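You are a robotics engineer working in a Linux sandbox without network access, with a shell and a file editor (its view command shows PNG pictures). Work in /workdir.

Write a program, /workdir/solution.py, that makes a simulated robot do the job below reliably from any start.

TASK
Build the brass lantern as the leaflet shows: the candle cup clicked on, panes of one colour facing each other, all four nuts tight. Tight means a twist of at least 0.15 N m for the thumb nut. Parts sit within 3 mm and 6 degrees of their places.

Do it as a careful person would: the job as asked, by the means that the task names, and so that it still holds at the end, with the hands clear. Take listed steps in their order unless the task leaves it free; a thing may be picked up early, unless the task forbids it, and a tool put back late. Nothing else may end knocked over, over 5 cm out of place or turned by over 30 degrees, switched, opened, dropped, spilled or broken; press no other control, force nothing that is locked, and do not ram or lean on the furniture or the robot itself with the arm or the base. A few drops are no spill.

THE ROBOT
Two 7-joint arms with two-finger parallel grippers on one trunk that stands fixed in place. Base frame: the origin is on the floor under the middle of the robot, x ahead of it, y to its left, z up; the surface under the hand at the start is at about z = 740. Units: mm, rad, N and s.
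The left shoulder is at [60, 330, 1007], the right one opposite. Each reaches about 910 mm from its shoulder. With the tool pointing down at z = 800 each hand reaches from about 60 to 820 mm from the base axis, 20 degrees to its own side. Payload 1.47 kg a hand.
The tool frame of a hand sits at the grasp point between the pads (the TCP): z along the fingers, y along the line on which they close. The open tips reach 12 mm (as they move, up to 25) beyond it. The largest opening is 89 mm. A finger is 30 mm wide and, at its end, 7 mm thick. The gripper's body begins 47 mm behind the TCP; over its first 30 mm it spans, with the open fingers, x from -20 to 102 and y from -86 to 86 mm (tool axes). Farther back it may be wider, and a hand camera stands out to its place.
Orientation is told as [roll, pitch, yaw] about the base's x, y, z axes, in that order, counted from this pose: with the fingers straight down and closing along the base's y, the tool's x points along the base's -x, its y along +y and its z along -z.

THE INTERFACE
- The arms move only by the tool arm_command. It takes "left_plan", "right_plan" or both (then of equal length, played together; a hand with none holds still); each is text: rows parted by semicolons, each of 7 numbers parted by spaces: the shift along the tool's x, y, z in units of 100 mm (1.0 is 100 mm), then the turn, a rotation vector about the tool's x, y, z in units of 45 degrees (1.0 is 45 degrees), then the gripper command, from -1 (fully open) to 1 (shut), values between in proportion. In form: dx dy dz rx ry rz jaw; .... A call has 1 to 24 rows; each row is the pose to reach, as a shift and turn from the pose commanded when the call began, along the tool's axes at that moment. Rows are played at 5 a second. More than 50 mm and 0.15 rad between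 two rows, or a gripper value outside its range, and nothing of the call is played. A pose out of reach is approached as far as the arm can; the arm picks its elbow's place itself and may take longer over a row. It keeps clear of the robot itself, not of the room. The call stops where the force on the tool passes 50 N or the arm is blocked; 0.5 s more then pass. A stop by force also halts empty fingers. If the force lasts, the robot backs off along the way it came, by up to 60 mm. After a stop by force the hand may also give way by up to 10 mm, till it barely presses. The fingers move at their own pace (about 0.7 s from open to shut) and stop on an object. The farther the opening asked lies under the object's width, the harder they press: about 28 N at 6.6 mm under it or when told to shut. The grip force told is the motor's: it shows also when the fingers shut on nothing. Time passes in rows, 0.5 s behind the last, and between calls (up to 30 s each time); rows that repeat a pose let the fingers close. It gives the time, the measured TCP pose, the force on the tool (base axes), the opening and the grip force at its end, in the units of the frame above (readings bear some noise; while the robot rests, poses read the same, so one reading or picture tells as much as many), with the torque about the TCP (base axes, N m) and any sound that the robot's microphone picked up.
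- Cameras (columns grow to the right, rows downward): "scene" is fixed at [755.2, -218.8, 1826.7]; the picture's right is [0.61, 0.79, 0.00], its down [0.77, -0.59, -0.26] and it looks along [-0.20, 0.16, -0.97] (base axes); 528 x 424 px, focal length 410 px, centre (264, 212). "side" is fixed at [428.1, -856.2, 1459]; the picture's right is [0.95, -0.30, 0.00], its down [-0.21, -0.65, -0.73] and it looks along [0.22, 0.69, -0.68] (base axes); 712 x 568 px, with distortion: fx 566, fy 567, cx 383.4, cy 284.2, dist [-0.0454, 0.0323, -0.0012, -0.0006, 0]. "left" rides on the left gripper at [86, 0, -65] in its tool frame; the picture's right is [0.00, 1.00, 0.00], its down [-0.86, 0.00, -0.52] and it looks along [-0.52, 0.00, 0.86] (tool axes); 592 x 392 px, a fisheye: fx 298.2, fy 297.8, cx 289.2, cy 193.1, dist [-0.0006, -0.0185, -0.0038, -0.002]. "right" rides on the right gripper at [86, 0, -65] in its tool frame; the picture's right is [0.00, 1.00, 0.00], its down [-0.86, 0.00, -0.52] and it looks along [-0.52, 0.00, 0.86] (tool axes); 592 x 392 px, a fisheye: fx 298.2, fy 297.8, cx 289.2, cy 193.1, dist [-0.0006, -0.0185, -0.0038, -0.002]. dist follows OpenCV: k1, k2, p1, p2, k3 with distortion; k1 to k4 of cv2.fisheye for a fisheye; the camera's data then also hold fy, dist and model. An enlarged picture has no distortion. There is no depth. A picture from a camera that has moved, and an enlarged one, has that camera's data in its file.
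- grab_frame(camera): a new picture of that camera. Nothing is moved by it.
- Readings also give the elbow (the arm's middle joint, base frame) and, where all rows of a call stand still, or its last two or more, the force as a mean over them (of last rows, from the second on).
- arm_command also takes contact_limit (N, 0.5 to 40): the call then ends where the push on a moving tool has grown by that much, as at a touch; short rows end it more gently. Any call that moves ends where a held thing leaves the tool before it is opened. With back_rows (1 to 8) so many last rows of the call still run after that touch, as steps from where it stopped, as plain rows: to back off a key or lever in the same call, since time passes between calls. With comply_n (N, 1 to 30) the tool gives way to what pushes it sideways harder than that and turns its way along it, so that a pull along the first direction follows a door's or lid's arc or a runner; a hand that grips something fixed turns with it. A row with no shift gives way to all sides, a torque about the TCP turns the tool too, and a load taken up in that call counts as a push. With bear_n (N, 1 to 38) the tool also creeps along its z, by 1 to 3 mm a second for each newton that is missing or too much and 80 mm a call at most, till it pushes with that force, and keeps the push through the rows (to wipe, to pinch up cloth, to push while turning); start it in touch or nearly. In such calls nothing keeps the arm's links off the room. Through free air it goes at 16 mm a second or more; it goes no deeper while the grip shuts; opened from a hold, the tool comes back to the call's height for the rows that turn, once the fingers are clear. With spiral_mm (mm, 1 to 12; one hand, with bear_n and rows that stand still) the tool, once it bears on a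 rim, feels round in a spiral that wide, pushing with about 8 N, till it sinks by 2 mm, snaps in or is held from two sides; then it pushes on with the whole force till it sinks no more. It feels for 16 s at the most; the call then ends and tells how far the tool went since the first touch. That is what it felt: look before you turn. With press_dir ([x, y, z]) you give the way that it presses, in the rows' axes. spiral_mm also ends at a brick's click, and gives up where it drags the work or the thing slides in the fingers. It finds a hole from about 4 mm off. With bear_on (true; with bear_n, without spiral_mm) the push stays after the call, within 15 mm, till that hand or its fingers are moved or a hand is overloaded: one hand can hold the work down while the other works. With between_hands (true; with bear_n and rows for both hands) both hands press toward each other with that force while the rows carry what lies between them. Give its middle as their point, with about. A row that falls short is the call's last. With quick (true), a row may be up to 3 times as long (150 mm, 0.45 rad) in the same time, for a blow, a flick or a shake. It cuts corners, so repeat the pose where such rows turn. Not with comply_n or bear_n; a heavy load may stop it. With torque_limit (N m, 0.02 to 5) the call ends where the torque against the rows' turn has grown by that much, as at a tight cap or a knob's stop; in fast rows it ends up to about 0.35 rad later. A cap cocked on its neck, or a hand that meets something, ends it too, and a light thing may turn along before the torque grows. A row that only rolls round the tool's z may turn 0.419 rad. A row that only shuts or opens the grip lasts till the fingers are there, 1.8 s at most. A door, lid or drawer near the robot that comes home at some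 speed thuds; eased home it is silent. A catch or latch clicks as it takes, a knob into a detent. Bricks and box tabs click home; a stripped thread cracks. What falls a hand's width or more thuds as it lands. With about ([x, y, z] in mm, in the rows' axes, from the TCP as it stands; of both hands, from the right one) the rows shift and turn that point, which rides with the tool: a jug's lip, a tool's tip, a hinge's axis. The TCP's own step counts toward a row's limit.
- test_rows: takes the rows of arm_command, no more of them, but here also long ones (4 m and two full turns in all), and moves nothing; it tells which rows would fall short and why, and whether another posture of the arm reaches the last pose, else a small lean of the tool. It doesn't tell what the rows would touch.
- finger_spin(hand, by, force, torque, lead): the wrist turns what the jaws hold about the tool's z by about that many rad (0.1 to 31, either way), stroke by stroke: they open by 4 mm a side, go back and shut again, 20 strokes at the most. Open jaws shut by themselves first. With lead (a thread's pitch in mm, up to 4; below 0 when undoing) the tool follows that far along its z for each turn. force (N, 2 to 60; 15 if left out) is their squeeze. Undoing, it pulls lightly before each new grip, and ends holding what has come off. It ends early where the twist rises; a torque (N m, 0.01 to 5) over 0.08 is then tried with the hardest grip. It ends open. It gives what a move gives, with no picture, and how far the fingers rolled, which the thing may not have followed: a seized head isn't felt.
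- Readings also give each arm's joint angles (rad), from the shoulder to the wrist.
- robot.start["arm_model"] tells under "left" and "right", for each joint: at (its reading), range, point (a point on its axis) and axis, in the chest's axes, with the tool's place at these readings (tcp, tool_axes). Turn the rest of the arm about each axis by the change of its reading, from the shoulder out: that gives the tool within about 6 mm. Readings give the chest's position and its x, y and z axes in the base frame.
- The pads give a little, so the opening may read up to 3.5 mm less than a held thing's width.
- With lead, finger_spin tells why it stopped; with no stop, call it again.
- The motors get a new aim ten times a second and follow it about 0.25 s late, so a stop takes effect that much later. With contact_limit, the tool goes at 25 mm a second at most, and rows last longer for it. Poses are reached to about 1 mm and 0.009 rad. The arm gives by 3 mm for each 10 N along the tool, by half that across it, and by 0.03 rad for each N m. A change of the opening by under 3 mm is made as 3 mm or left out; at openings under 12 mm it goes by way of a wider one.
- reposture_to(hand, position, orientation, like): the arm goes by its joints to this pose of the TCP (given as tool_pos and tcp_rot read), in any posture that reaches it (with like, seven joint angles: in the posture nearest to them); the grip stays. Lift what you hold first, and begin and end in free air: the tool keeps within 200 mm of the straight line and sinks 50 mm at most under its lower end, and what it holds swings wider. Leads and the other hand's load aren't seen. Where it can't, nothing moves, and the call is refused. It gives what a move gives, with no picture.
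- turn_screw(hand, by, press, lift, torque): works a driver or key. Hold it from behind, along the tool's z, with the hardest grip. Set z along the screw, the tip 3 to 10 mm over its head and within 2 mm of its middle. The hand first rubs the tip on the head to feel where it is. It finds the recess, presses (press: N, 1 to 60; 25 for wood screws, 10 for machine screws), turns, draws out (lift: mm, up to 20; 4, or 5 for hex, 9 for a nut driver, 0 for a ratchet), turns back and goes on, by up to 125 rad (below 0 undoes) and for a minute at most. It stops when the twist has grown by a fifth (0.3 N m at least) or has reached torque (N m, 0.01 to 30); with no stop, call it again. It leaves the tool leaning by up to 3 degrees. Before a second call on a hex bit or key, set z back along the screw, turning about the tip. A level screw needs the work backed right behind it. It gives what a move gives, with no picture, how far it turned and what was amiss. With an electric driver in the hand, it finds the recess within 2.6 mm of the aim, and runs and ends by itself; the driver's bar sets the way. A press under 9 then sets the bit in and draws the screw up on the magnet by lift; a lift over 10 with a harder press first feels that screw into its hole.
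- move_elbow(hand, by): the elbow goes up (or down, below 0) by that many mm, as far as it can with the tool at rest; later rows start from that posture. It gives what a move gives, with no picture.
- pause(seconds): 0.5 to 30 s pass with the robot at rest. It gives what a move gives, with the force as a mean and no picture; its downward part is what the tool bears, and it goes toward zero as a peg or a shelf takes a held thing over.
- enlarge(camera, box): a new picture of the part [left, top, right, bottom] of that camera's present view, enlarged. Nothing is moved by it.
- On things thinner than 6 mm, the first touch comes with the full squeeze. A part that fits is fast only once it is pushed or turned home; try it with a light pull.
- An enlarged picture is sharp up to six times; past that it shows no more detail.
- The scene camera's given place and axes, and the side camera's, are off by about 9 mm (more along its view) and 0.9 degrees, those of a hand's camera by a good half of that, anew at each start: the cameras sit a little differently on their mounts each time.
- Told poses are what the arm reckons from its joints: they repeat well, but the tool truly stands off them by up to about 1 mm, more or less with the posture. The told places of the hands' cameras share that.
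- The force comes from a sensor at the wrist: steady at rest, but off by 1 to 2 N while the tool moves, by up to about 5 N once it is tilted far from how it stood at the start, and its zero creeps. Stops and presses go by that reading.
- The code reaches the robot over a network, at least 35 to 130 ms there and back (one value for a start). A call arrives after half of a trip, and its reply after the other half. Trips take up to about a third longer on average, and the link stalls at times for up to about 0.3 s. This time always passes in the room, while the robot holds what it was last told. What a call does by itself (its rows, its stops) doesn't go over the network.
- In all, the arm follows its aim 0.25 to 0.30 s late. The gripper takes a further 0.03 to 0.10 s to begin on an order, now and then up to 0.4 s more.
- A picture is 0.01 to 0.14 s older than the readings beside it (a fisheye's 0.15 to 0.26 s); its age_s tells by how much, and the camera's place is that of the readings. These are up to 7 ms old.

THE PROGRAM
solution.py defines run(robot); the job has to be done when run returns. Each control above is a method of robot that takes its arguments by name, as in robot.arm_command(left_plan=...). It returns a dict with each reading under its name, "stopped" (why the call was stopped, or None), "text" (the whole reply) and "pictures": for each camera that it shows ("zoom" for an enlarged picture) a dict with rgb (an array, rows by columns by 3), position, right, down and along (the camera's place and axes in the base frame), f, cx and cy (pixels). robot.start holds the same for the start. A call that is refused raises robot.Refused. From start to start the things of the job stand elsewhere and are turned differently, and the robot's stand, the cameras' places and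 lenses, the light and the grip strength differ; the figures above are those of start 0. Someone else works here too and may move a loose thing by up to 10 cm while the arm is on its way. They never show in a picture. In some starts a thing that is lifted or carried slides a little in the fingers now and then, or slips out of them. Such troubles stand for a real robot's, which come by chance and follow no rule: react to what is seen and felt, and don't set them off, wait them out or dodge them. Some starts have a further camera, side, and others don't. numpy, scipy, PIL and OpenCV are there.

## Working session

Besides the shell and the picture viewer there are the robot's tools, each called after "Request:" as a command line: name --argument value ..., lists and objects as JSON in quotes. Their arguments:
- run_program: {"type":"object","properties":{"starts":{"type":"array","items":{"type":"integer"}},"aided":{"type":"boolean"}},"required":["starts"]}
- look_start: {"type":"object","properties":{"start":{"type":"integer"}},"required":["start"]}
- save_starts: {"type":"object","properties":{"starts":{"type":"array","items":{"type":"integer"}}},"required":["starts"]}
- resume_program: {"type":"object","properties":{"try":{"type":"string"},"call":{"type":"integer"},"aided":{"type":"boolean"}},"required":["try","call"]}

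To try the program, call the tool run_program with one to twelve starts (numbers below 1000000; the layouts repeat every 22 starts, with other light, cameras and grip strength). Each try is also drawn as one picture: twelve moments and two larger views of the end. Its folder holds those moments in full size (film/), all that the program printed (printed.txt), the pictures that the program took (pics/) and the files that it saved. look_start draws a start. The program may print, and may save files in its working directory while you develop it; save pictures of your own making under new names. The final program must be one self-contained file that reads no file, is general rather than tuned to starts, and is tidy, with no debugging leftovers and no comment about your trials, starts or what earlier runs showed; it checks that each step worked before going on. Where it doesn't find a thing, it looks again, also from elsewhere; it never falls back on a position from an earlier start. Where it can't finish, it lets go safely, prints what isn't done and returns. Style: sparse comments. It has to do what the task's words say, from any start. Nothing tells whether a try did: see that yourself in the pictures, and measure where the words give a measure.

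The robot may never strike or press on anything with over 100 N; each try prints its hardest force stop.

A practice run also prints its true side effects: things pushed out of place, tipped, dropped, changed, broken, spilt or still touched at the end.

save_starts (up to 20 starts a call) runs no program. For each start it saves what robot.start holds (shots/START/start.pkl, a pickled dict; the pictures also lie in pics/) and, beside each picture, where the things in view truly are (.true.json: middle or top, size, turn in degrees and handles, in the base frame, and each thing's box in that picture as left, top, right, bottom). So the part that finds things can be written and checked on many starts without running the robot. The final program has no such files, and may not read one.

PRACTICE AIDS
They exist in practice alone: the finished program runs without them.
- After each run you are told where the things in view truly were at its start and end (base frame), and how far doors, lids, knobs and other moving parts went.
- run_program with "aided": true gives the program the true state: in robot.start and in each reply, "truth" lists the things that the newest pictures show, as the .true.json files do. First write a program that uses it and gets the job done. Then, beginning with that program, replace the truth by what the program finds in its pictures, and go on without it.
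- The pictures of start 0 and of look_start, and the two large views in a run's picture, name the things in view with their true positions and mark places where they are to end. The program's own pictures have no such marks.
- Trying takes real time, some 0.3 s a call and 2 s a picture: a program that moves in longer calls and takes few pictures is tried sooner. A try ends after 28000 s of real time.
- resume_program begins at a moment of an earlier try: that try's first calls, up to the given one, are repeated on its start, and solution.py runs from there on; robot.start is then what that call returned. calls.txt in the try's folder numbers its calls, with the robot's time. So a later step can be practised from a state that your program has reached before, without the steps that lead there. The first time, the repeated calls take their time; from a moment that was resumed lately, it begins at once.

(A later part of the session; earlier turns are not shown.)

```bash
cd /workdir; cat src/f_find.py src/g_plan.py
```

```text
# ---------------------------------------------------------------- finding things

# How each kind can rest: (tilt, the turn about the vertical after which it looks the same), in degrees.
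RESTS = {
    "foot": [(0, 90)], "roof": [(0, 90)],
    "cup": [(0, 0), (180, 0), (90, 360)], "candle": [(0, 0), (90, 360)], "post": [(0, 90), (90, 180)],
    "panel": [(0, 180), (90, 180)], "pane": [(0, 180), (90, 180)], "nut": [(0, 0), (90, 360), (143.6, 360)],
}
ROUND, SHEETS, TRAYS = ("cup", "candle", "nut"), ("panel", "pane"), ("board", "rack")
WORK_AREA = np.array([(440, -720), (900, 580)], float)


class Part:
    def __init__(self, kind, colour, pose, score=0.0):
        self.kind, self.colour, self.pose, self.score = kind, colour, pose, score
        self.shape = SHAPES[kind]
        self.seat = None

    @property
    def middle(self):
        return apply(self.pose, self.shape.middle)

    @property
    def corners(self):
        return apply(self.pose, self.shape.corners)

    def distance(self, points):
        return self.shape.distance(apply(inv(self.pose), points))

    def fit(self, views, others, spread, pivot=None):
        """A fit to the views; spread is along and about the pivot's axes, upright ones if none is given."""
        if pivot is None:
            pivot = frame(self.middle) @ turn(Z, heading(self.pose[:3, 0]))
        spread = np.array(spread, float)
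        if self.kind in ROUND:
            spread[3:][abs(self.pose[:3, 2] @ pivot[:3, :3]) > 0.9] = 0
        hiding = [(part.shape, part.pose) for part in others if part is not self]
        return Fit(self.shape, self.pose, views, hiding, spread, pivot)


def resting(kind, tilt, yaw):
    """The pose that has the part's middle over the origin and its lowest point at height 0."""
    T = turn(Z, yaw * DEG) @ turn(X, tilt * DEG) @ shift(*-SHAPES[kind].middle)
    return shift(z=-apply(T, SHAPES[kind].corners)[:, 2].min()) @ T


def rests(kind):
    if kind in TRAYS:
        return [resting(kind, 0, yaw) for yaw in range(-20, 21, 2)]
    step = min(400 / SHAPES[kind].radius, 24)
    return [resting(kind, tilt, yaw) for tilt, period in RESTS[kind] for yaw in np.arange(0, period or 1, step)]


def table_colour(views):
    grid = np.mgrid[500:820:8, -600:500:8, TABLE:TABLE + 1].reshape(3, -1).T
    pixels = [view.project(grid) for view in views]
    seen = np.vstack([lookup(view.image(0), p[view.inside(p)]) for view, p in zip(views, pixels)])
    seen = seen[np.argsort((seen[:, 0] + 8) / (seen[:, 1] + 8))]
    return np.median(seen[len(seen) // 20:len(seen) // 3], 0)


def colours(rgb, table):
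    """Which pixels have which colour, judged against the table's own."""
    r, g, b = np.moveaxis(np.log((rgb + 8) / (table + 8)), -1, 0)
    warm, red = r - b, r - g
    return {
        "brass": (warm > 1.08) & (red < 0.27 + 0.22 * warm) & (red > 0.12 + 0.17 * warm),
        "orange": (warm > 0.8) & (red > 0.3 + 0.21 * warm) & (r > -0.05),
        "dark": (warm > 0.5) & (red > 0.2 + 0.27 * warm) & (r < -0.1),
        "white": (warm > 0.25) & (warm < 0.68) & (red < 0.08 + 0.5 * warm) & (r > 0.1),
        "blue": (warm < 0.55) & (red > 0.09 + 0.5 * warm),
        "wood": (warm > 0.68) & (warm < 1.08) & (red < 0.2 + 0.3 * warm),
        "table": (abs(warm) < 0.17) & (abs(red - 0.5 * warm) < 0.07),
    }


class Survey:
    """For each point of a grid over the table, the share of the views that show each colour there."""
    STEP, RISE = 3, 6

    def __init__(self, views, area):
        self.views = views
        (x0, y0), (x1, y1) = area
        self.grid = np.moveaxis(np.mgrid[x0:x1:self.STEP, y0:y1:self.STEP], 0, -1)
        self.layers, self.labels = {}, []
        for view in views:
            masks = colours(view.image(0), view.table)
            self.names = list(masks)
            label = np.select(list(masks.values()), range(2, len(masks) + 2), 1).astype(np.uint8)
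            label[~view.inside(np.moveaxis(np.indices(label.shape)[::-1], 0, -1))] = 0
            for _, _, corners in view.fingers[0][0].solids:
                outline = cv2.convexHull(view.project(apply(view.tool, corners)).astype(np.int32))
                cv2.fillConvexPoly(label, outline, 0)
            self.labels.append(label)

    def level(self, z):
        return max(round((z - TABLE - 2) / self.RISE), 0)

    def share(self, colour, level):
        if level not in self.layers:
            points = np.dstack([self.grid, np.full(self.grid.shape[:2], TABLE + 2 + level * self.RISE)])
            seen = np.array([cv2.remap(label, view.project(points).astype(np.float32), None, cv2.INTER_NEAREST)
                             for view, label in zip(self.views, self.labels)])
            count = np.float32(0.7) + (seen > 0).sum(0, np.float32)
            self.layers[level] = {name: (seen == i + 2).sum(0, np.float32) / count for i, name in enumerate(self.names)}
        return self.layers[level][colour]

    def covered(self, parts, margin):
        """The cells of the grid that lie under or near the parts."""
        mask = np.zeros(self.grid.shape[:2], np.uint8)
        for part in parts:
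            cells = np.round((part.corners[:, :2] - self.grid[0, 0]) / self.STEP).astype(np.int32)
            cv2.fillConvexPoly(mask, cv2.convexHull(cells[:, ::-1].copy()), 1)
        return cv2.distanceTransform(1 - mask, cv2.DIST_L2, 5) <= margin / self.STEP

    def match(self, kind, shares, pose):
        """How well the colour fills the part's outline, and stops there, at each place of the grid."""
        shape = SHAPES[kind]
        points = apply(pose, shape.points[np.linspace(0, len(shape.points) - 1, 61).astype(int)])
        outward = points - apply(pose, shape.middle)
        total = 0
        for weight, probes in ((1, points - 2.5 * unit(outward)), (-0.7, points + 7 * unit(outward * [1, 1, 0]))):
            for probe in probes:
                cells = -np.round(probe[:2] / self.STEP).astype(int)
                total = total + weight * np.roll(shares(self.level(probe[2])), cells, (0, 1))
        return total / len(points)

    def find(self, kind, colour, count, known):
        """Up to so many parts of a kind that are not among the known ones, the surest first."""
        poses = [shift(z=TABLE if kind in TRAYS else TABLE + 5) @ pose for pose in rests(kind)]
        free = ~self.covered([part for part in known if part.colour == colour], 5)
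        shares = lru_cache(lambda level: self.share(colour, level) * free)
        matches = np.array([self.match(kind, shares, pose) for pose in poses])
        best = matches.max(0) * free * np.where(self.grid[..., 0] < 810, 1, 0.3)
        found = []
        for _ in range(count + 8):
            cell = np.unravel_index(best.argmax(), best.shape)
            if best[cell] < 0.06 or sum(part.score > 0.38 + 0.5 * best[cell] for part in found) >= count:
                break
            near = norm(self.grid - self.grid[cell], axis=2)
            scores, places = matches[:, near < 10], self.grid[near < 10]
            guesses = [Part(kind, colour, shift(*places[scores[i].argmax()]) @ poses[i])
                       for i in np.argsort(-scores.max(1))[:12 if kind in ROUND else 4]]
            part = self.confirm(guesses, known + found)
            if part:
                part.score += 0.5 * best[cell]
                found.append(part)
                best[self.covered([part], 6)] = 0
            best[near < 18] = 0
        return sorted(found, key=lambda part: -part.score)[:count]

    def confirm(self, guesses, known):
        guesses = [guess for guess in guesses if not any(overlap(guess, part) for part in known)]
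        if not guesses:
            return None
        middle = guesses[0].middle
        views = sorted((view for view in self.views if view.inside(view.project(middle), 15)),
                       key=lambda view: norm(view.eye - middle))[:5]
        part = likeliest(guesses, views, known, (2.5, 1.5, 1))
        return part if part.score > 0.25 and not any(overlap(part, other) for other in known) else None


def ground(points, known):
    """The height of the table, or of the board or rack on it, under each point."""
    level = np.array(points) * [1, 1, 0] + [0, 0, TABLE + 4]
    height = np.full(len(level), TABLE)
    for tray in known:
        if tray.kind in TRAYS:
            size = tray.shape.corners.max(0)[:2]
            height[(abs(apply(inv(tray.pose), level)[:, :2]) < size).all(1)] = BOARD
    return height


def likeliest(guesses, views, known, reaches):
    """Sets each guess on the ground and fits it; one that lies across an edge may lean."""
    fits = []
    for guess in guesses:
        heights = ground(guess.corners, known) if guess.kind not in TRAYS else np.array([TABLE])
        guess.pose = shift(z=heights.mean() - guess.corners[:, 2].min()) @ guess.pose
        across = np.ptp(heights) > 0
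        lean = 220 / guess.shape.radius if across else 2.5 if guess.kind in SHEETS else 1
        turned = min(200 / guess.shape.radius, 8)
        fits.append(guess.fit(views, known, (3, 3, 3 if across else 1, lean, lean, turned)).search(reaches[0], 400))
    parts = []
    for fit in sorted(fits, key=lambda fit: -fit.score)[:4]:
        part = Part(guesses[0].kind, guesses[0].colour, fit.refine(reaches).pose)
        sunk = (ground(part.corners, known) - part.corners[:, 2]).max() if part.kind not in TRAYS else 0
        part.score = fit.score - 0.03 * max(abs(sunk) - 2.5, 0)
        parts.append(part)
    return max(parts, key=lambda part: part.score)


def overlap(a, b):
    if norm(a.middle - b.middle) > a.shape.radius + b.shape.radius or (a.kind in TRAYS) != (b.kind in TRAYS):
        return False
    points = a.middle + 0.7 * (apply(a.pose, a.shape.points[::5]) - a.middle)
    return (b.distance(points) < 1).mean() > 0.15


STOCK = [("board", "wood", 1), ("rack", "wood", 1), ("foot", "brass", 1), ("roof", "brass", 1), ("post", "dark", 4),
         ("candle", "white", 1), ("pane", "blue", 2), ("pane", "orange", 2), ("cup", "brass", 1),
         ("panel", "brass", 4), ("nut", "brass", 4)]


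# ---------------------------------------------------------------- planning

# Where a part can be gripped: its height there, its width, the turn between closing directions,
# how far the fingertips may reach past that place, and a cost.
HOLDS = {
    "cup": [(19, 27, 15, (7, 4), 0)],
    "candle": [(48, 21, 15, (12, 7), 0)],
    "post": [(96, 18, 90, (14, 7), 0)],
    "panel": [(29, 3, 180, (5,), 0)],
    "pane": [(62, 3, 180, (10,), 0)],
    "roof": [(58, 24, 15, (9,), 0)],
    "nut": [(18, 24.8, 15, (9, 6, 3), 0)],
}
Grasp = namedtuple("Grasp", "pose width opening")


@lru_cache(maxsize=None)
def grasps(kind):
    """Tool poses in the part's own frame, with their costs."""
    found, costs = [], []
    for height, width, step, reaches, cost in HOLDS[kind]:
        for around, pitch, (rank, reach), aside, room in product(
                range(0, 360, step), (*range(-160, 161, 10), -5, 5), enumerate(reaches), (0, 7, -7), (14, 8)):
            if abs(pitch) > 20 and kind == "roof" or aside and abs(pitch) < 30:
                continue
            pose = tool_pose((0, 0, height), around * DEG) @ turn(Y, pitch * DEG) @ shift(aside, 0, reach - tip_depth(width))
            found.append(Grasp(pose, width, max(width + room, 13)))
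            costs.append(cost + 0.08 * rank + 0.015 * abs(aside) + 0.25 * (room < 10))
    return found, np.array([grasp.pose for grasp in found]), np.array(costs)


def alike(kind, pose):
    """The poses in which the part is just as well placed."""
    step = 15 if kind in ROUND else 180 if kind in SHEETS else 90
    return [pose @ turn(Z, angle * DEG) for angle in range(0, 360, step)]


def clearance(shape, pose, parts):
    """Roughly the gap between a shape and the parts; the ground may come a little nearer."""
    points = apply(pose, shape.hull)
    gap = points[:, 2].min() - TABLE + 2
    for part in parts:
        near = points[norm(points - part.middle, axis=1) < part.shape.radius + 30]
        if len(near) and near[:, 2].min() < part.corners[:, 2].max() + 60:
            theirs = apply(inv(pose) @ part.pose, part.shape.hull)
            gap = min(gap, min(part.distance(near).min(), shape.distance(theirs).min()) + 2 * (part.kind in TRAYS))
    return gap


def plan(hand, part, targets, rises, parts, allowed=None):
    """The easiest (cost, grasp, target) that takes the part to one of the targets, or None.

    rises: the heights over the target at which the hand has to be able to hold it."""
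    found, poses, costs = grasps(part.kind)
    picks = part.pose @ poses
    costs = costs + np.maximum.reduce([hand.strain(T) for T in (picks, picks @ shift(z=-HOVER), shift(z=LIFT) @ picks)])
    costs[abs(picks[:, 2, 1]) > 0.45] = np.inf
    if allowed:
        costs[~allowed(poses)] = np.inf
    index = np.flatnonzero(np.isfinite(costs))
    places = np.array(targets)[:, None] @ poses[index]
    totals = costs[index] + np.maximum.reduce([hand.strain(shift(z=rise) @ places) for rise in (0, *rises)])
    totals[abs(places[..., 2, 1]) > 0.2] = np.inf
    others = [other for other in parts if other is not part]

    @lru_cache(maxsize=None)
    def room_to_pick(i):
        shape = gripper_shape(found[i].opening)
        if apply(picks[i], shape.corners)[:, 2].min() < TABLE + 1:
            return 0
        return min(clearance(shape, picks[i] @ shift(z=-back), parts) for back in (0, 25))

    @lru_cache(maxsize=None)
    def hidden(i):
        eye = (picks[i] @ shift(z=-HOVER) @ LENS)[:3, 3]
        points = apply(part.pose, part.shape.points[::len(part.shape.points) // 40])
        return np.any([other.shape.hides(*(apply(inv(other.pose), p) for p in (eye, points))) for other in others
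                       if norm(other.middle - part.middle) < 200] + [np.zeros(len(points))], 0).mean()

    best, checks = None, 0
    for flat in np.argsort(totals, axis=None):
        k, j = np.unravel_index(flat, totals.shape)
        if not totals[k, j] < (best[0] if best else np.inf) or checks > 400:
            break
        room = room_to_pick(index[j])
        if room >= 2.5:
            checks += 1
            shape = gripper_shape(found[index[j]].opening)
            room = min(room, clearance(shape, places[k, j], others))
            if room >= 2.5:
                room = min(room, clearance(shape, shift(z=25) @ places[k, j], others))
            cost = totals[k, j] + 0.1 * max(5 - room, 0) + 1.5 * max(hidden(index[j]) - 0.3, 0)
            if room >= 2.5 and (not best or cost < best[0]):
                best = cost, found[index[j]], targets[k]
    return best


def viewpoint(at, swing, raised, distance=320):
    """The tool pose whose camera looks at a place on the table."""
    T = tool_pose((0, 0, 0), swing * DEG) @ turn(Y, raised * DEG)
    camera = T @ LENS
    return frame(np.array([*at[:2], TABLE]) - distance * camera[:3, 2] - camera[:3, 3], T[:3, :3])


def lookouts(hand, foot):
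    """Tool poses on the hand's own side from which its camera sees the lantern and what is held over it."""
    scene = apply(foot, [(x, y, z) for x, y in 1.3 * RODS for z in (0, 230)])
    found = []
    for around, roll, aside, up in product(range(70, 121, 10), range(-90, 91, 15), (-25, 0, 25), (0, 12)):
        back = rot(Z * hand.side * around * DEG) @ rot(-Y * 36 * DEG)
        camera = frame(foot[:3, 3] + 130 * Z + 420 * back[:, 0], back @ np.array([Y, -Z, -X]).T)
        T = camera @ turn(Z, roll * DEG) @ turn(Y, aside * DEG) @ turn(X, -up * DEG) @ inv(LENS)
        view = hand.outlook(T)
        pixels = view.project(scene)
        if view.inside(pixels, 5).all() and pixels[:, 1].max() < 280:
            found.append(T)
    return np.array(found)


HOVER, LIFT = 55, 35
VIEWPOINTS = {
    "right": [((640, -300), -100, 10), ((660, -480), -20, 22), ((690, -330), 0, 42), ((640, -380), 90, 10),
              ((660, -140), 30, 28), ((650, -30), -60, 15)],
    "left": [((640, 280), 100, 10), ((660, 380), 10, 22), ((690, 250), 0, 42), ((640, 280), -90, 10),
             ((660, 60), -30, 28)],
}
```

```bash
cd /workdir; cat src/h_job.py
```

```text
# ---------------------------------------------------------------- the job

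# The height over the table of each part's underside where it meets the lantern, and where it ends.
HEIGHTS = {
    "cup": (33, FLOOR_Z), "candle": (51, 36), "post": (ROD_TOP_Z, FLOOR_Z), "panel": (POST_TOP_Z, FLOOR_Z),
    "pane": (POST_TOP_Z, FLOOR_Z + 36), "roof": (ROD_TOP_Z, POST_TOP_Z), "nut": (ROD_TOP_Z, ROOF_TOP_Z),
}
OVER_RODS = ROD_TOP_Z + 14


class Builder:
    def __init__(self, robot):
        self.readings = dict(robot.start)
        self.left, self.right = self.hands = [Hand(robot, name, self.readings) for name in ("left", "right")]
        self.parts, self.active = [], None

    def loose(self, kind, colour=None):
        return [part for part in self.parts
                if part.kind == kind and part.seat is None and colour in (None, part.colour)]

    @property
    def foot(self):
        return self.loose("foot")[0]

    @property
    def built(self):
        return [part for part in self.parts if part.seat is not None]

    # ------------------------------------------------------------ moving about

    def use(self, hand):
        """Only one hand is over the table at a time."""
        for other in self.hands:
            if other is not hand and self.active in (other, None):
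                self.travel(other, tool_pose((350, 440 * other.side, 1020), 0.5 * other.side))
        self.active = hand

    def room(self, hand, T):
        others = [part for part in self.parts if part is not hand.load]
        gap = clearance(gripper_shape(round(max(hand.width, hand.opening))), T, others)
        return min(gap, clearance(hand.load.shape, T @ hand.in_hand, others)) if hand.load else gap

    def underside(self, hand, T):
        points = [apply(T, gripper_shape(round(hand.opening)).corners)]
        if hand.load:
            points.append(apply(T @ hand.in_hand, hand.load.shape.corners))
        return np.vstack(points)[:, 2].min()

    def travel(self, hand, goal):
        """Up, across and down, clear of all that is known."""
        routes = []
        for level in range(800 if self.parts else 920, 1000, 20):
            up, over = (hand.within_reach(shift(z=max(level - self.underside(hand, T), 0)) @ T) for T in (hand.aim, goal))
            gap = 14
            for a, b, bonus in ((up, over, 0), (hand.aim, up, 13), (over, goal, 13)):
                for T in hand.path([b], 25, 0.25, a):
                    gap = min(gap, self.room(hand, T) + bonus) if gap > 0 else gap
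            routes.append((gap, up, over))
            if gap >= 14:
                break
        gap, up, over = max(routes, key=lambda route: route[0])
        goals = [T for T, other in ((up, hand.aim), (over, goal)) if norm(T - other) > 1] + [goal]
        self.check(hand, hand.move(*goals, still=2))

    def check(self, hand, stopped=None):
        if hand.load and hand.opening < hand.held_width - 1.6:
            raise Mishap(f"the {hand.load.kind} slipped out of the fingers")
        if stopped:
            raise Mishap(f"the {hand.name} hand was stopped")

    def feel(self, hand, goal, slow=(0,), force=4):
        """A straight move that ends at a touch; it goes slowly round the given distances from its end.

        Tells how far short of the goal it ended."""
        start = hand.aim
        way = goal[:3, 3] - start[:3, 3]
        left, rests = norm(way), []
        while left > 0:
            ahead = min([left - mark - 5 for mark in slow if left > mark - 4] + [40])
            left = max(left - max(ahead, 2.5), 0)
            rests.append(left)
        poses = [frame(goal[:3, 3] - unit(way) * rest, goal[:3, :3]) for rest in rests]
        hand.play(poses[:24], contact_limit=force)
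        self.check(hand)
        return (goal[:3, 3] - hand.pose[:3, 3]) @ unit(way)

    # ------------------------------------------------------------ looking

    def tour(self, hand):
        self.use(hand)
        views = []
        for place in VIEWPOINTS[hand.name]:
            self.travel(hand, viewpoint(*place))
            views.append(hand.picture())
        return views

    def take_stock(self):
        views = []
        for hand in self.hands:
            own = self.tour(hand)
            hand.mount = calibrate(own)
            for view in own:
                view.pose = view.told @ hand.mount
            hand.table = table_colour(own)
            for view in own:
                view.table = hand.table
            views += own
        survey = Survey(views, WORK_AREA)
        for kind, colour, count in STOCK:
            self.parts += survey.find(kind, colour, count, self.parts)
        return survey

    def sight(self, hand, part):
        """Brings a loose part's pose up to date from a close picture."""
        view = hand.picture(part.corners, 22)
        guesses = [Part(part.kind, part.colour, part.pose)]
        if part.kind == "nut":
            guesses += [Part("nut", part.colour, frame(part.middle) @ pose) for pose in rests("nut")]
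        seen = likeliest(guesses, [view], [other for other in self.parts if other is not part], (2, 1.3, 0.8, 0.5))
        if seen.score < 0.25:
            raise Mishap(f"the {part.kind} is not where it was")
        part.pose = seen.pose

    def lantern_in(self, view, hiding=()):
        """The foot's pose as the view shows it, with all that is on it."""
        foot, built = self.foot, self.built
        shape = merged([(foot.shape, np.eye(4))] + [(part.shape, part.seat) for part in built])
        hiding = [*hiding, *((part.shape, part.pose) for part in self.parts if part is not foot and part not in built)]
        fit = Fit(shape, foot.pose, [view], hiding, (2.5, 2.5, 1.2, 0.15, 0.15, 1.5)).search(2).refine()
        if fit.score < 0.25:
            raise Mishap("the lantern is not where it was")
        return frame(apply(fit.pose, 120 * Z) - 120 * Z) @ turn(Z, heading(fit.pose[:3, 0]))

    def sight_lantern(self, view):
        self.foot.pose = self.lantern_in(view)
        for part in self.built:
            part.pose = self.foot.pose @ part.seat

    def sight_load(self, views, hand):
        """Measures how the part lies in the fingers."""
        part, tool = hand.load, views[0].tool
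        part.pose = tool @ hand.in_hand
        fit = part.fit(views, self.built, (1.5, 0.15, 3, 0.3, 1.5, 0.4), tool @ shift(z=12)).search(1.5).refine()
        if fit.score < 0.2:
            raise Mishap(f"the {part.kind} is not seen in the fingers")
        part.pose, hand.in_hand = fit.pose, inv(tool) @ fit.pose

    def second_view(self, hand, points):
        """The other hand's view of the load over the lantern, from across the first hand's line of sight."""
        other = self.right if hand is self.left else self.left
        poses = lookouts(other, self.foot.pose)
        along = abs(unit(((poses @ LENS)[:, :3, 3] - self.foot.middle) * [1, 1, 0]) @ hand.aim[:3, 0])
        away = norm(poses[:, :3, 3] - other.aim[:3, 3], axis=1)
        best = (other.strain(poses) + 2 * np.maximum(along - 0.75, 0) + np.minimum(away, 30) / 200).argmin()
        if away[best] > 20:
            self.travel(other, poses[best])
        view = other.picture(points)
        view.fingers.append((gripper_shape(round(hand.opening)), hand.pose))
        view.pose = self.foot.pose @ inv(self.lantern_in(view)) @ view.pose
        return view

    # ------------------------------------------------------------ picking and placing

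    def pick(self, part, choose):
        """Takes the part by the grasp that choose gives; tells the hand and the part's target."""
        hand, grasp, target = choose()
        for _ in range(3):
            self.use(hand)
            hand.width = grasp.opening
            self.travel(hand, part.pose @ grasp.pose @ shift(z=-HOVER))
            self.sight(hand, part)
            change = inv(hand.aim) @ part.pose @ grasp.pose @ shift(z=-HOVER)
            if (norm(change[:3, 3]) < 12 and norm(rotvec(change)) < 0.17
                    and clearance(gripper_shape(grasp.opening), part.pose @ grasp.pose, self.parts) > 1.5):
                break
            hand, grasp, target = choose()
        else:
            raise Mishap(f"the {part.kind}'s pose is unclear")
        goal = part.pose @ grasp.pose
        self.check(hand, hand.move(goal @ shift(z=-40)))
        if self.feel(hand, goal, (0, 20)) > 4:
            raise Mishap(f"the fingers met something beside the {part.kind}")
        hand.in_hand = inv(grasp.pose)
        if abs(hand.grip(0) - grasp.width) > 1.8:
            raise Mishap(f"the fingers missed the {part.kind}")
        hand.load, hand.held_width = part, hand.opening
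        hand.release_width = grasp.opening
        self.check(hand, hand.move(shift(z=LIFT) @ hand.aim, stride=15, still=0))
        return hand, target

    def let_go(self, hand, height):
        """Opens, and rises till the fingertips are at least at the given height."""
        hand.load.pose = hand.pose @ hand.in_hand
        hand.load = None
        hand.grip(hand.release_width)
        rise = max(height - self.underside(hand, hand.aim), 30)
        self.check(hand, hand.move(hand.within_reach(shift(z=rise) @ hand.aim), stride=30, still=2))

    def holding(self, hand, pose):
        """The tool pose that puts the load at the pose; a round load is turned no more than it must be."""
        return pose @ inv(hand.in_hand)

    def spots(self, part):
        """Free, flat places on the board."""
        board = self.loose("board")[0]
        others = [other for other in self.parts if other is not part and other is not board]
        places = apply(board.pose, [(x, y, 9) for x in range(-90, 91, 30) for y in range(-120, 121, 30)
                                    if norm(np.array((x, y)) - RING) > 60])
        room = np.min([other.distance(places + 12 * Z) for other in others], 0)
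        cost = abs(places[:, 0] - 620) + norm(places - part.middle, axis=1) / 4 - 4 * np.minimum(room, 90)
        return places[np.argsort(cost)[:3]]

    def shift_aside(self, part):
        """Sets the part down where it is easier to take: upright if that can be done, else lying ready for it."""
        def choose():
            for tilt, yaws in ((0, range(0, 360, 15)), (90, (-15, 0, 15, 165, 180, 195))):
                targets = [frame(spot) @ resting(part.kind, tilt, yaw + self.right.bearing(frame(spot)) / DEG) @ turn(Z, roll * DEG)
                           for spot in self.spots(part) for yaw in yaws for roll in ((0,) if not tilt else range(0, 360, 90))]
                best = plan(self.right, part, targets, (25,), self.parts)
                if best:
                    return self.right, *best[1:]
            raise Mishap(f"the {part.kind} can't be gripped")

        hand, target = self.pick(part, choose)
        self.travel(hand, self.holding(hand, shift(z=25) @ target))
        self.sight_load([hand.picture(apply(hand.pose @ hand.in_hand, part.shape.corners), 25)], hand)
        self.check(hand, hand.move(self.holding(hand, shift(z=12) @ target)))
        self.feel(hand, self.holding(hand, shift(z=-4) @ target), (4,), 3)
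        self.let_go(hand, part.corners[:, 2].max() + 15)

    # ------------------------------------------------------------ building

    def fetch_foot(self, survey):
        """Slides the foot by a rod to where both arms reach all of it."""
        foot = self.foot
        others = [part for part in self.parts if part is not foot]
        top = (survey.share("table", 0) > 0.3) | survey.covered(self.parts, 30)
        top = cv2.morphologyEx(top.astype(np.uint8), cv2.MORPH_CLOSE, np.ones((9, 9), np.uint8))
        inside = cv2.distanceTransform(top, cv2.DIST_L2, 5) * survey.STEP
        far = np.maximum(*(norm(survey.grid - hand.shoulder[:2], axis=2) for hand in self.hands))
        cost = far + 10 * np.maximum(82 - inside, 0) + sum(60 * survey.covered(others, gap) for gap in range(75, 111, 5))
        spot = survey.grid[np.unravel_index(cost.argmin(), cost.shape)]
        for _ in range(4):
            way = np.r_[spot - foot.pose[:2, 3], 0]
            if norm(way) < 15:
                return
            rod = max(RODS, key=lambda rod: foot.pose[:3, :2] @ rod @ way)
            lead = foot.pose[:3, :2] @ rod
            angle = wrap(heading(lead) - heading(way))
            swung = 2 * np.arctan(np.tan(angle / 2) * np.exp(-norm(way) / 200)) - angle
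            pull = frame(way + rot(Z * swung) @ lead - lead)
            options = []
            for hand, quarter, pitch in product(self.hands, range(4), (0, 10, 20, 30)):
                grasp = tool_pose((*rod, 124), quarter * np.pi / 2) @ turn(Y, pitch * DEG) @ shift(z=-12)
                T = foot.pose @ grasp
                cost = sum(hand.strain(P) for P in (T, T @ shift(z=-80), pull @ T)) + 0.1 * (hand is not self.active)
                options.append((cost, hand, grasp))
            _, hand, grasp = min(options, key=lambda option: option[0])
            self.use(hand)
            hand.width = 30
            self.travel(hand, foot.pose @ grasp @ shift(z=-75))
            self.sight_lantern(hand.picture(foot.corners))
            self.check(hand, hand.move(foot.pose @ grasp @ shift(z=-55)))
            if self.feel(hand, foot.pose @ grasp, ()) > 4 or not 5 < hand.grip(0) < 9:
                raise Mishap("the fingers missed the rod")
            stopped = hand.move(shift(z=1) @ pull @ hand.aim, stride=14)
            hand.grip(30)
            pivot = hand.pose @ inv(grasp) @ shift(*rod, 124)
            self.check(hand, hand.move(hand.aim @ shift(z=-75), still=2) or stopped)
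            view = hand.picture()
            guesses = [Part("foot", "brass", shift(*pivot[:2, 3], TABLE) @ turn(Z, heading(foot.pose[:3, 0]) + extra * DEG) @ shift(*-rod))
                       for extra in range(-50, 51, 4)]
            foot.pose = likeliest(guesses, [view], others, (3, 2, 1)).pose
            self.sight_lantern(view)

    def aim_at(self, hand, seat, height):
        """Holds the load over its seat, and measures both."""
        lifted = shift(z=height - seat[2, 3]) @ seat
        goal = self.holding(hand, self.foot.pose @ lifted)
        if height < OVER_RODS:
            self.check(hand, hand.move(frame(Z * (hand.aim[2, 3] - goal[2, 3])) @ goal, still=0))
            self.check(hand, hand.move(goal, contact_limit=4, still=2))
        else:
            self.travel(hand, goal)
        hand.load.pose = hand.pose @ hand.in_hand
        points = np.vstack([hand.load.corners, self.foot.corners[self.foot.corners[:, 2] < TABLE + height]])
        views = [hand.picture(points, 12)]
        self.sight_lantern(views[0])
        if height == OVER_RODS:
            views.append(self.second_view(hand, points))
        self.sight_load(views, hand)

    def lower(self, hand, seat, entry):
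        """Lowers the load into its seat; tells how far above it the load came to rest."""
        goal = self.holding(hand, self.foot.pose @ seat)
        depth = entry - seat[2, 3]
        self.check(hand, hand.move(shift(z=depth + 7) @ goal, stride=20))
        miss = (self.foot.pose @ seat)[:2, 3] - (hand.pose @ hand.in_hand)[:2, 3]
        return self.feel(hand, shift(*miss, -5) @ goal, (5, depth + 5), 5) - 5

    def fit_on(self, kind, colour, seats):
        entry, height = HEIGHTS[kind]
        hand = self.left if kind in SHEETS else self.right
        part = min(self.loose(kind, colour), key=lambda part: norm(part.middle - hand.shoulder))
        seats = [T for seat in seats for T in alike(kind, shift(z=height) @ seat)]
        straight = (lambda poses: (poses[:, 2, 2] < -0.999) & (poses[:, 2, 3] > 36)) if kind == "nut" else None

        def choose():
            best = plan(hand, part, [self.foot.pose @ seat for seat in seats], (OVER_RODS - height,), self.parts, straight)
            if not best:
                raise NoWay
            return hand, best[1], inv(self.foot.pose) @ best[2]

        for _ in range(4):
            try:
                hand, seat = self.pick(part, choose)
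                break
            except NoWay:
                self.shift_aside(part)
        self.aim_at(hand, seat, OVER_RODS)
        if entry < 100:
            self.aim_at(hand, seat, entry + 14)
        short = self.lower(hand, seat, entry)
        self.finish(hand, part, seat, short)

    def finish(self, hand, part, seat, short):
        if part.kind == "cup":
            hand.play([shift(z=-2 * k) @ hand.aim for k in range(1, 16)], contact_limit=30)
        elif short > 4:
            raise Mishap("short")
        self.let_go(hand, TABLE + OVER_RODS + (40 if part.kind == "roof" else 0))
        part.seat, part.pose = seat, self.foot.pose @ seat


class NoWay(Exception):
    pass


STEPS = ([("cup", "brass", [np.eye(4)]), ("candle", "white", [np.eye(4)])]
         + [("post", "dark", [shift(*rod)]) for rod in RODS]
         + [("panel", "brass", [turn(Z, k * np.pi / 2) @ shift(y=50)]) for k in range(4)]
         + [("pane", ("blue", "orange")[k % 2], [turn(Z, k * np.pi / 2) @ shift(y=50)]) for k in range(4)]
         + [("roof", "brass", [np.eye(4)])] + [("nut", "brass", [shift(*rod)]) for rod in RODS])
```

```bash
cd /workdir; cat dev/build.sh dev/dbg.py dev/trace.py dev/e3.py dev/ed.py dev/off.py dev/dims.py dev/d3.py dev/m.py; ls runs
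```

```text
#!/bin/bash
cd /workdir; if [ -n "$1" ]; then cat src/*.py dev/dbg.py dev/trace.py dev/$1.py > solution.py; else cat src/*.py > solution.py; fi; python3 -m py_compile solution.py && wc -l solution.py

# ---- development hooks
import pickle as _pk, time as _tm, json as _js
_LOG=open('log.txt','w',buffering=1); _T0=_tm.time()
def log(*a): print(*a,file=_LOG)
def r1(v,n=1): return np.round(np.asarray(v,float),n).tolist()
def pstr(T): return '%s R%s'%(r1(T[:3,3]),r1(rotvec(T)/DEG))
_call=Hand.call
NCALL=[0]
def _logged(self,control,**k):
    r=_call(self,control,**k); NCALL[0]+=1
    if control in('enlarge','grab_frame'):
        return r
    extra={a:b for a,b in k.items() if not a.endswith('_plan') and a!='hand'}
    n=k.get(self.name+'_plan','').count(';')+1
    tail=[l[:16] if 'as was asked' in l else l[:400] for l in r['text'].split('\n') if not l.startswith(('time','left_','right_','chest','left joints','right joints','truth','stops so far'))]
    log('  #%d %.0fs/%.0f %s %s n%d %s -> %s F%s T%s op%s/%s q%s %s'%(NCALL[0],r.get('time',0),_tm.time()-_T0,self.name[0],control[:5],n,extra or '',r1(self.read('tool_pos')),r1(self.read('force')),r1(self.read('torque'),2),self.opening,self.read('gripper_force'),r1(self.read('joint angles')[4:]),tail or ''))
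    return r
Hand.call=_logged
def draw(view,items,others=(),name=None):
    im=view.rgb[...,::-1].copy()
    for k,(shape,pose) in enumerate(items):
        e=Edges(view,shape,pose,[o for o in others if o[0] is not shape],500)
        for u in e.pixels: cv2.circle(im,(int(u[0]*16),int(u[1]*16)),10,[(0,255,0),(255,0,255),(0,255,255)][k%3],-1,cv2.LINE_AA,4)
    if name: cv2.imwrite('d%03d_%s.jpg'%(NCALL[0],name),im,[1,92])
    return im
def truth(readings,name): return [t for t in readings['truth'] if t['name']==name]
def tpose(t): return shift(*t['centre'][:2],t['foot_top_z'][0])@turn(Z,t['yaw']*DEG)

# ---- tracing
import traceback as _tb
_refine=Fit.refine
LASTFIT=[]
def _ref(self,*a,**k):
    r=_refine(self,*a,**k); LASTFIT.append(self); del LASTFIT[:-6]; return r
Fit.refine=_ref
_pic=Hand.picture
VIEWS=[]
def _p(self,*a,**k):
    v=_pic(self,*a,**k); VIEWS.append(v); del VIEWS[:-12]; return v
Hand.picture=_p
def _wrap(cls,name,after):
    f=getattr(cls,name)
    def g(self,*a,**k):
        t=_tm.time(); before=after(self,'pre',a,None)
        try: r=f(self,*a,**k)
        except Mishap as e:
            log('  !!',name,e); after(self,'fail',a,before); raise
        after(self,'post',a,(before,r,_tm.time()-t)); return r
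    setattr(cls,name,g)
def tnear(b,part):
    tt=[t for t in b.readings.get('truth',[]) if KIND.get(t['name'])==part.kind]
    if not tt: return ''
    t=min(tt,key=lambda t:norm(t['centre']-part.middle)); return 'truth d%s yaw %s tilt %s z%s'%(r1(part.middle-t['centre']),t['yaw'],t['tilt'],t['foot_top_z'])
KIND={'lantern foot':'foot','short candle':'candle','corner post':'post','pierced panel':'panel','orange pane':'pane','blue pane':'pane','domed roof':'roof','candle cup':'cup'}
def _sight(b,when,a,x):
    hand,part=a[:2]
    if when=='pre': return part.pose
    log('  sight',part.kind,pstr(part.pose),'scores',[round(float(f.score),2) for f in LASTFIT[-(4 if part.kind=='nut' else 1):]],tnear(b,part))
    draw(VIEWS[-1],[(part.shape,part.pose)],[(p.shape,p.pose) for p in b.parts if p is not part],part.kind)
_wrap(Builder,'sight',_sight)
def _lant(b,when,a,x):
    if when=='pre': return b.foot.pose
    f=LASTFIT[-1]; loads=[(h.load.shape,h.load.pose) for h in b.hands if h.load]
    log('  lantern',pstr(f.pose),'score %.2f'%f.score,'step',r1(f.step[:3]),r1(f.step[3:]/DEG,2),tnear(b,b.foot))
    it=[(f.shape,f.pose)]
    draw(a[0],it,it+loads,'lantern')
_wrap(Builder,'lantern_in',_lant)
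def _load(b,when,a,x):
    views,hand=a
    if when=='pre': return hand.in_hand
    f=LASTFIT[-1]; log('  load score %.2f'%f.score,'step',r1(f.step[:3],2),r1(f.step[3:]/DEG,2),'doubt',r1(f.doubt[:3],2),r1(f.doubt[3:]/DEG,2))
    for k,v in enumerate(views): draw(v,[(f.shape,f.pose)],[],'load%d'%k)
    if len(views)>1 and when=='post':
        for v in views:
            g=Fit(f.shape,f.first,[v],f.others,f.spread/[1,1,1,DEG,DEG,DEG],f.pivot).search(1.5).refine()
            log('     alone %.2f'%g.score,'bottom diff',r1((g.pose[:3,3]-f.pose[:3,3])@views[0].tool[:3,:3],2),'ry %.2f'%((g.step[4]-f.step[4])/DEG))
_wrap(Builder,'sight_load',_load)
def _res(name):
    def h(b,when,a,x):
        if when=='post': log('  %s ->'%name,x[1] if name!='pick' else (x[1][0].name,pstr(x[1][0].in_hand)),'%.1fs'%x[2])
    return h
for _n in ('feel','lower','pick'): _wrap(Builder,_n,_res(_n))
_plan=plan
def plan(hand,part,*a,**k):
    t=_tm.time(); r=_plan(hand,part,*a,**k)
    log('  plan',hand.name,part.kind,r1(part.middle),r and ('cost %.2f'%r[0],pstr(r[1].pose),r[1].opening,'pick',r1(hand.posture(part.pose@r[1].pose),2),r1((part.pose@r[1].pose)[:3,2],2),'place',r1(hand.posture(r[2]@r[1].pose),2),r1((r[2]@r[1].pose)[:3,2],2)),'%.1fs'%(_tm.time()-t)); return r
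def save(b,tag):
    rb=b.left.robot
    for h in b.hands: h.robot=None
    rd=dict(b.readings); b.readings.pop('pictures',None)
    st={'parts':[(p.kind,p.colour,p.pose,p.seat) for p in b.parts],'active':b.active and b.active.name,'n':NCALL[0],
        'hands':[{k:(b.parts.index(v) if k=='load' and v else v) for k,v in h.__dict__.items() if k not in('robot','readings')} for h in b.hands]}
    _pk.dump(st,open('st_%s.pkl'%tag,'wb')); log('=== saved',tag,'call',NCALL[0],'time',b.readings.get('time'),'real %.0f'%(_tm.time()-_T0))
    for h in b.hands: h.robot=rb
def restore(robot,f):
    st=_pk.load(open('/workdir/runs/'+f,'rb')); b=Builder.__new__(Builder); b.readings=dict(robot.start); b.parts=[]
    for k,c,T,s in st['parts']: p=Part(k,c,T); p.seat=s; b.parts.append(p)
    b.hands=[]
    for d in st['hands']:
        h=Hand.__new__(Hand); h.__dict__.update(d); h.robot=robot; h.readings=b.readings; b.hands.append(h)
        if h.load is not None: h.load=b.parts[h.load]
    b.left,b.right=b.hands; b.active={'left':b.left,'right':b.right,None:None}[st['active']]; NCALL[0]=st['n']
    return b
def run(robot):
    b=Builder(robot)
    try:
        s=b.take_stock()
        for p in b.parts: log(p.kind,p.colour,r1(p.middle),'%.2f'%p.score,'tilt %.0f'%(np.arccos(p.pose[2,2])/DEG))
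        b.fetch_foot(s); save(b,'foot')
        for i,step in enumerate(STEPS[:15]):
            b.fit_on(*step); save(b,i)
    except Exception as e:
        log(_tb.format_exc()); print(repr(e))
def sub(p,*pairs):
    p='/workdir/'+p; s=open(p).read()
    for a,b in pairs:
        assert s.count(a)==1,(p,a,s.count(a))
        s=s.replace(a,b)
    open(p,'w').write(s)
def between(p,a,b,new):
    p='/workdir/'+p; s=open(p).read(); i=s.index(a); j=s.index(b,i) if b else len(s)
    open(p,'w').write(s[:i]+new+s[j:])
import glob,os,time,pickle,sys
src=''.join(open(f).read() for f in sorted(glob.glob('/workdir/src/*.py')))
os.chdir('/workdir/v')
exec(compile(src,'/workdir/v/all.py','exec')); open('/workdir/v/all.py','w').write(src)
exec(open('/workdir/dev/dbg0.py').read())
KIND={'lantern foot':'foot','short candle':'candle','corner post':'post','pierced panel':'panel','orange pane':'pane','blue pane':'pane','domed roof':'roof','candle cup':'cup'}
def load(run):
    pics,tr=pickle.load(open(f'/workdir/runs/{run}/survey.pkl','rb'))
    T={}
    for t in tr: T[(t['name'],*t['centre'])]=t
    f=f'/workdir/runs/{run}/mount.pkl'
    if not os.path.exists(f):
        m={}
        for h in pics:
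            t0=time.time(); m[h]=calibrate([View(p,np.eye(4)) for p in pics[h]]); print(run,h,pstr(m[h]),round(time.time()-t0,1),'s')
        pickle.dump(m,open(f,'wb'))
    m=pickle.load(open(f,'rb'))
    return {h:[View(p,m[h]) for p in pics[h]] for h in pics},list(T.values())
RUNS=[os.path.basename(os.path.dirname(f)) for f in sorted(glob.glob('/workdir/runs/*/survey.pkl'))]
def rect(v,F,ra,rb,res,grid=10):
    A,B=np.meshgrid(np.arange(ra[0],ra[1],res),np.arange(rb[1],rb[0],-res))
    u=v.project(apply(F,np.dstack([A,B,0*A]))).astype(np.float32)
    im=cv2.remap(v.rgb[...,::-1].copy(),u[...,0],u[...,1],cv2.INTER_CUBIC); o=im.copy()
    for x in np.arange(np.ceil(ra[0]/grid)*grid,ra[1],grid):
        c=int(round((x-ra[0])/res)); cv2.line(o,(c,0),(c,9999),(0,255,0))
        if round(x/grid)%2==0:
            for q in(im,o): cv2.putText(q,'%g'%x,(c+1,10),0,.35,(255,255,255))
    for y in np.arange(np.ceil(rb[0]/grid)*grid,rb[1],grid):
        c=int(round((rb[1]-y)/res)); cv2.line(o,(0,c),(9999,c),(0,255,0))
        if round(y/grid)%2==0:
            for q in(im,o): cv2.putText(q,'%g'%y,(1,c-1),0,.35,(255,255,255))
    return cv2.addWeighted(im,.8,o,.2,0)
def tile(ims,cols,out):
    H=max(i.shape[0] for i in ims);W=max(i.shape[1] for i in ims)
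    o=np.zeros((H*((len(ims)+cols-1)//cols),W*cols,3),np.uint8)
    for k,i in enumerate(ims): o[k//cols*H:k//cols*H+i.shape[0],k%cols*W:k%cols*W+i.shape[1]]=i
    cv2.imwrite(out,o)
import json
def state(run,tag):
    st=pickle.load(open(f'/workdir/runs/{run}/st_{tag}.pkl','rb')); parts=[]
    for k,c,T,s in st['parts']: p=Part(k,c,T); p.seat=s; parts.append(p)
    return parts,{d['name']:d for d in st['hands']}
def pic(run,n,hand,opening=89):
    f=glob.glob(f'/workdir/runs/{run}/pics/{n:03d}_*.png')[0]; d=json.load(open(f[:-3]+'json')); d['rgb']=cv2.imread(f)[...,::-1].copy()
    for k in('position','right','down','along','dist'):
        if k in d: d[k]=np.array(d[k])
    return View(d,hand['mount'],opening,hand['table'])
def draw2(view,items,size=None,others=()):
    im=view.rgb[...,::-1].copy()
    for k,(shape,pose) in enumerate(items):
        for u in Edges(view,shape,pose,others,500).pixels: cv2.circle(im,(int(u[0]*16),int(u[1]*16)),10,[(0,255,0),(255,0,255)][k%2],-1,cv2.LINE_AA,4)
    return cv2.resize(im,(size,size*im.shape[0]//im.shape[1]),interpolation=cv2.INTER_AREA) if size else im
import sys,pickle; sys.path.insert(0,'/workdir/dev')
from cam import tile
for f in ('a_base','b_shape','d_fit'): exec(open(f'/workdir/src/{f}.py').read())
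def draw(view,items,others=(),size=None):
    im=view.rgb[...,::-1].copy()
    for shape,pose in items:
        e=Edges(view,shape,pose,others,900)
        for u in e.pixels: cv2.circle(im,(int(u[0]*16),int(u[1]*16)),10,(0,255,0),-1,cv2.LINE_AA,4)
    return cv2.resize(im,(size,size*im.shape[0]//im.shape[1]),interpolation=cv2.INTER_AREA) if size else im
def dims(make,d,pose,views,fixed=(),others=None,spread=(3,3,.3,.1,.1,3),reaches=(2,1.5,1,1,.6,.6,.4,.4)):
    others=others or [[]]*len(views)
    d=dict(d); keys=[k for k in d if k not in fixed]
    pose=Fit(make(**d),pose,views,[],spread).search(2).refine().pose
    poses=[pose]*len(views); V=len(views); K=len(keys)
    for reach in reaches:
        s=make(**d); dP=[]
        for k in keys:
            for h in (.002,-.002):
                s2=make(**{**d,k:d[k]+h})
                if len(s2.points)==len(s.points): break
            dP.append((s2.points-s.points)/h)
        dP=np.array(dP); A=[];b=[];w=[]
        for i,v in enumerate(views):
            e=Edges(v,s,poses[i],others[i],1500); off,tr=e.offsets(reach); nz=.4+.25*reach*e.scale
            m=(e.across[:,:,None]*e.motion(frame(apply(poses[i],s.middle)))).sum(1)
            g=(e.across[:,:,None]*e.rate).sum(1)@poses[i][:3,:3]
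            J=np.zeros((len(off),K+6+6*V)); J[:,:K]=(dP[:,e.index]*g).sum(2).T; J[:,K:K+6]=m; J[:,K+6+6*i:K+12+6*i]=m
            A.append(J/nz);b.append(off/nz);w.append(tr)
        A=np.vstack(A);b=np.concatenate(b);w=np.concatenate(w)
        pr=np.r_[[.5]*K,np.array(spread)*[1,1,1,DEG,DEG,DEG]+1e-6,np.tile([.6,.6,.6,.002,.002,.002],V)]
        x=np.zeros(len(pr))
        for _ in range(8):
            W=w/(1+(b-A@x)**2/2)**2; N=A.T@(A*W[:,None])+np.diag(pr**-2.); x=np.linalg.solve(N,A.T@(W*b))
        for k,dx in zip(keys,x): d[k]+=dx
        for i in range(V):
            t=x[K:K+6]+x[K+6+6*i:K+12+6*i]; c=frame(apply(poses[i],s.middle)); poses[i]=c@frame(t[:3],rot(t[3:]))@inv(c)@poses[i]
    sd=np.sqrt(np.diag(inv(N)))
    print(make.__name__,{k:'%.2f(%.2f)'%(d[k],e) for k,e in zip(keys,sd)}); print('  ',[ (np.round(p[:3,3],1).tolist(),float(round(heading(p[:3,0])/DEG,1))) for p in poses[:3]])
    return make(**d),poses
exec(open('/workdir/dev/off.py').read())
s=open('/workdir/dev/dims.py').read(); exec(s[s.index('def dims'):])
L=pickle.load(open('/workdir/runs/004_start1/log.pkl','rb'))
M={h:calibrate([View(l['pic'],np.eye(4)) for l in L[:38] if l['hand']==h and l['tag']=='ba'][:9]) for h in('left','right')}
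print({h:pstr(M[h]) for h in M}); pickle.dump(M,open('/workdir/runs/004_start1/mount2.pkl','wb'))
V=[View(l['pic'],M[l['hand']]) for l in L]
C4=[(50,50),(-50,50),(-50,-50),(50,-50)]
def foot(a,z0,za,b,zb,c,zc,rod,zr,rt,zt,rc,top,rs,zs,rs2,zs2,p):
    s=Shape(2); s.lathe([(a,z0),(a,za)],4); s.lathe([(b,zb),(c,zc)],4)
    for at in np.array(C4)*p/50:
        s.lathe([(rod,zc),(rod,zr)],4,at); s.lathe([(rt,zr),(rt,zt),(rc,top)],16,at)
    return s.lathe([(rs,zc),(rs,zs),(rs2,zs2)],16).done()
ims=[]
idx=[7,9,10,11,13,14,15,16,36]
for fixed,spread in ((('top',),(3,3,3,.1,.1,3)),(('top','p'),(3,3,3,.1,.1,3))):
  s,P=dims(foot,dict(a=70.03,z0=0.02,za=9.07,b=68.23,zb=10.51,c=63.13,zc=23.53,rod=3.01,zr=131.61,rt=3.02,zt=150.43,rc=2.03,top=152,rs=4.02,zs=31.03,rs2=2.83,zs2=32.21,p=50),shift(692,-4,740)@turn(Z,44*DEG),[V[i] for i in idx],fixed=fixed,spread=spread)
def draw2(view,shape,pose):
    im=view.rgb[...,::-1].copy()
    for u in Edges(view,shape,pose,[],900).pixels: cv2.circle(im,(int(u[0]*16),int(u[1]*16)),10,(0,255,0),-1,cv2.LINE_AA,4)
    return im
tile([draw2(V[i],s,P[idx.index(i)]) for i in (10,14,15,16)],2,'a.png')
import sys,cv2,numpy as np
# usage: m.py out cols scale files...
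out,cols,sc=sys.argv[1],int(sys.argv[2]),float(sys.argv[3])
ims=[]
for f in sys.argv[4:]:
    im=cv2.imread(f); im=cv2.resize(im,None,fx=sc,fy=sc,interpolation=cv2.INTER_CUBIC if sc>1 else cv2.INTER_AREA)
    cv2.putText(im,f.split('/')[-1][:-4],(3,14),0,.5,(255,255,255),1); ims.append(im)
H=max(i.shape[0] for i in ims);W=max(i.shape[1] for i in ims)
o=np.zeros((H*((len(ims)+cols-1)//cols),W*cols,3),np.uint8)
for k,i in enumerate(ims): o[k//cols*H:k//cols*H+i.shape[0],k%cols*W:k%cols*W+i.shape[1]]=i
cv2.imwrite(out,o)
002_start1
003_start1
004_start1
005_start1
006_start0
006_start12
006_start14
006_start17
006_start2
006_start6
007_start0
007_start1
007_start6
008_start0
008_start1
008_start3
008_start6
```

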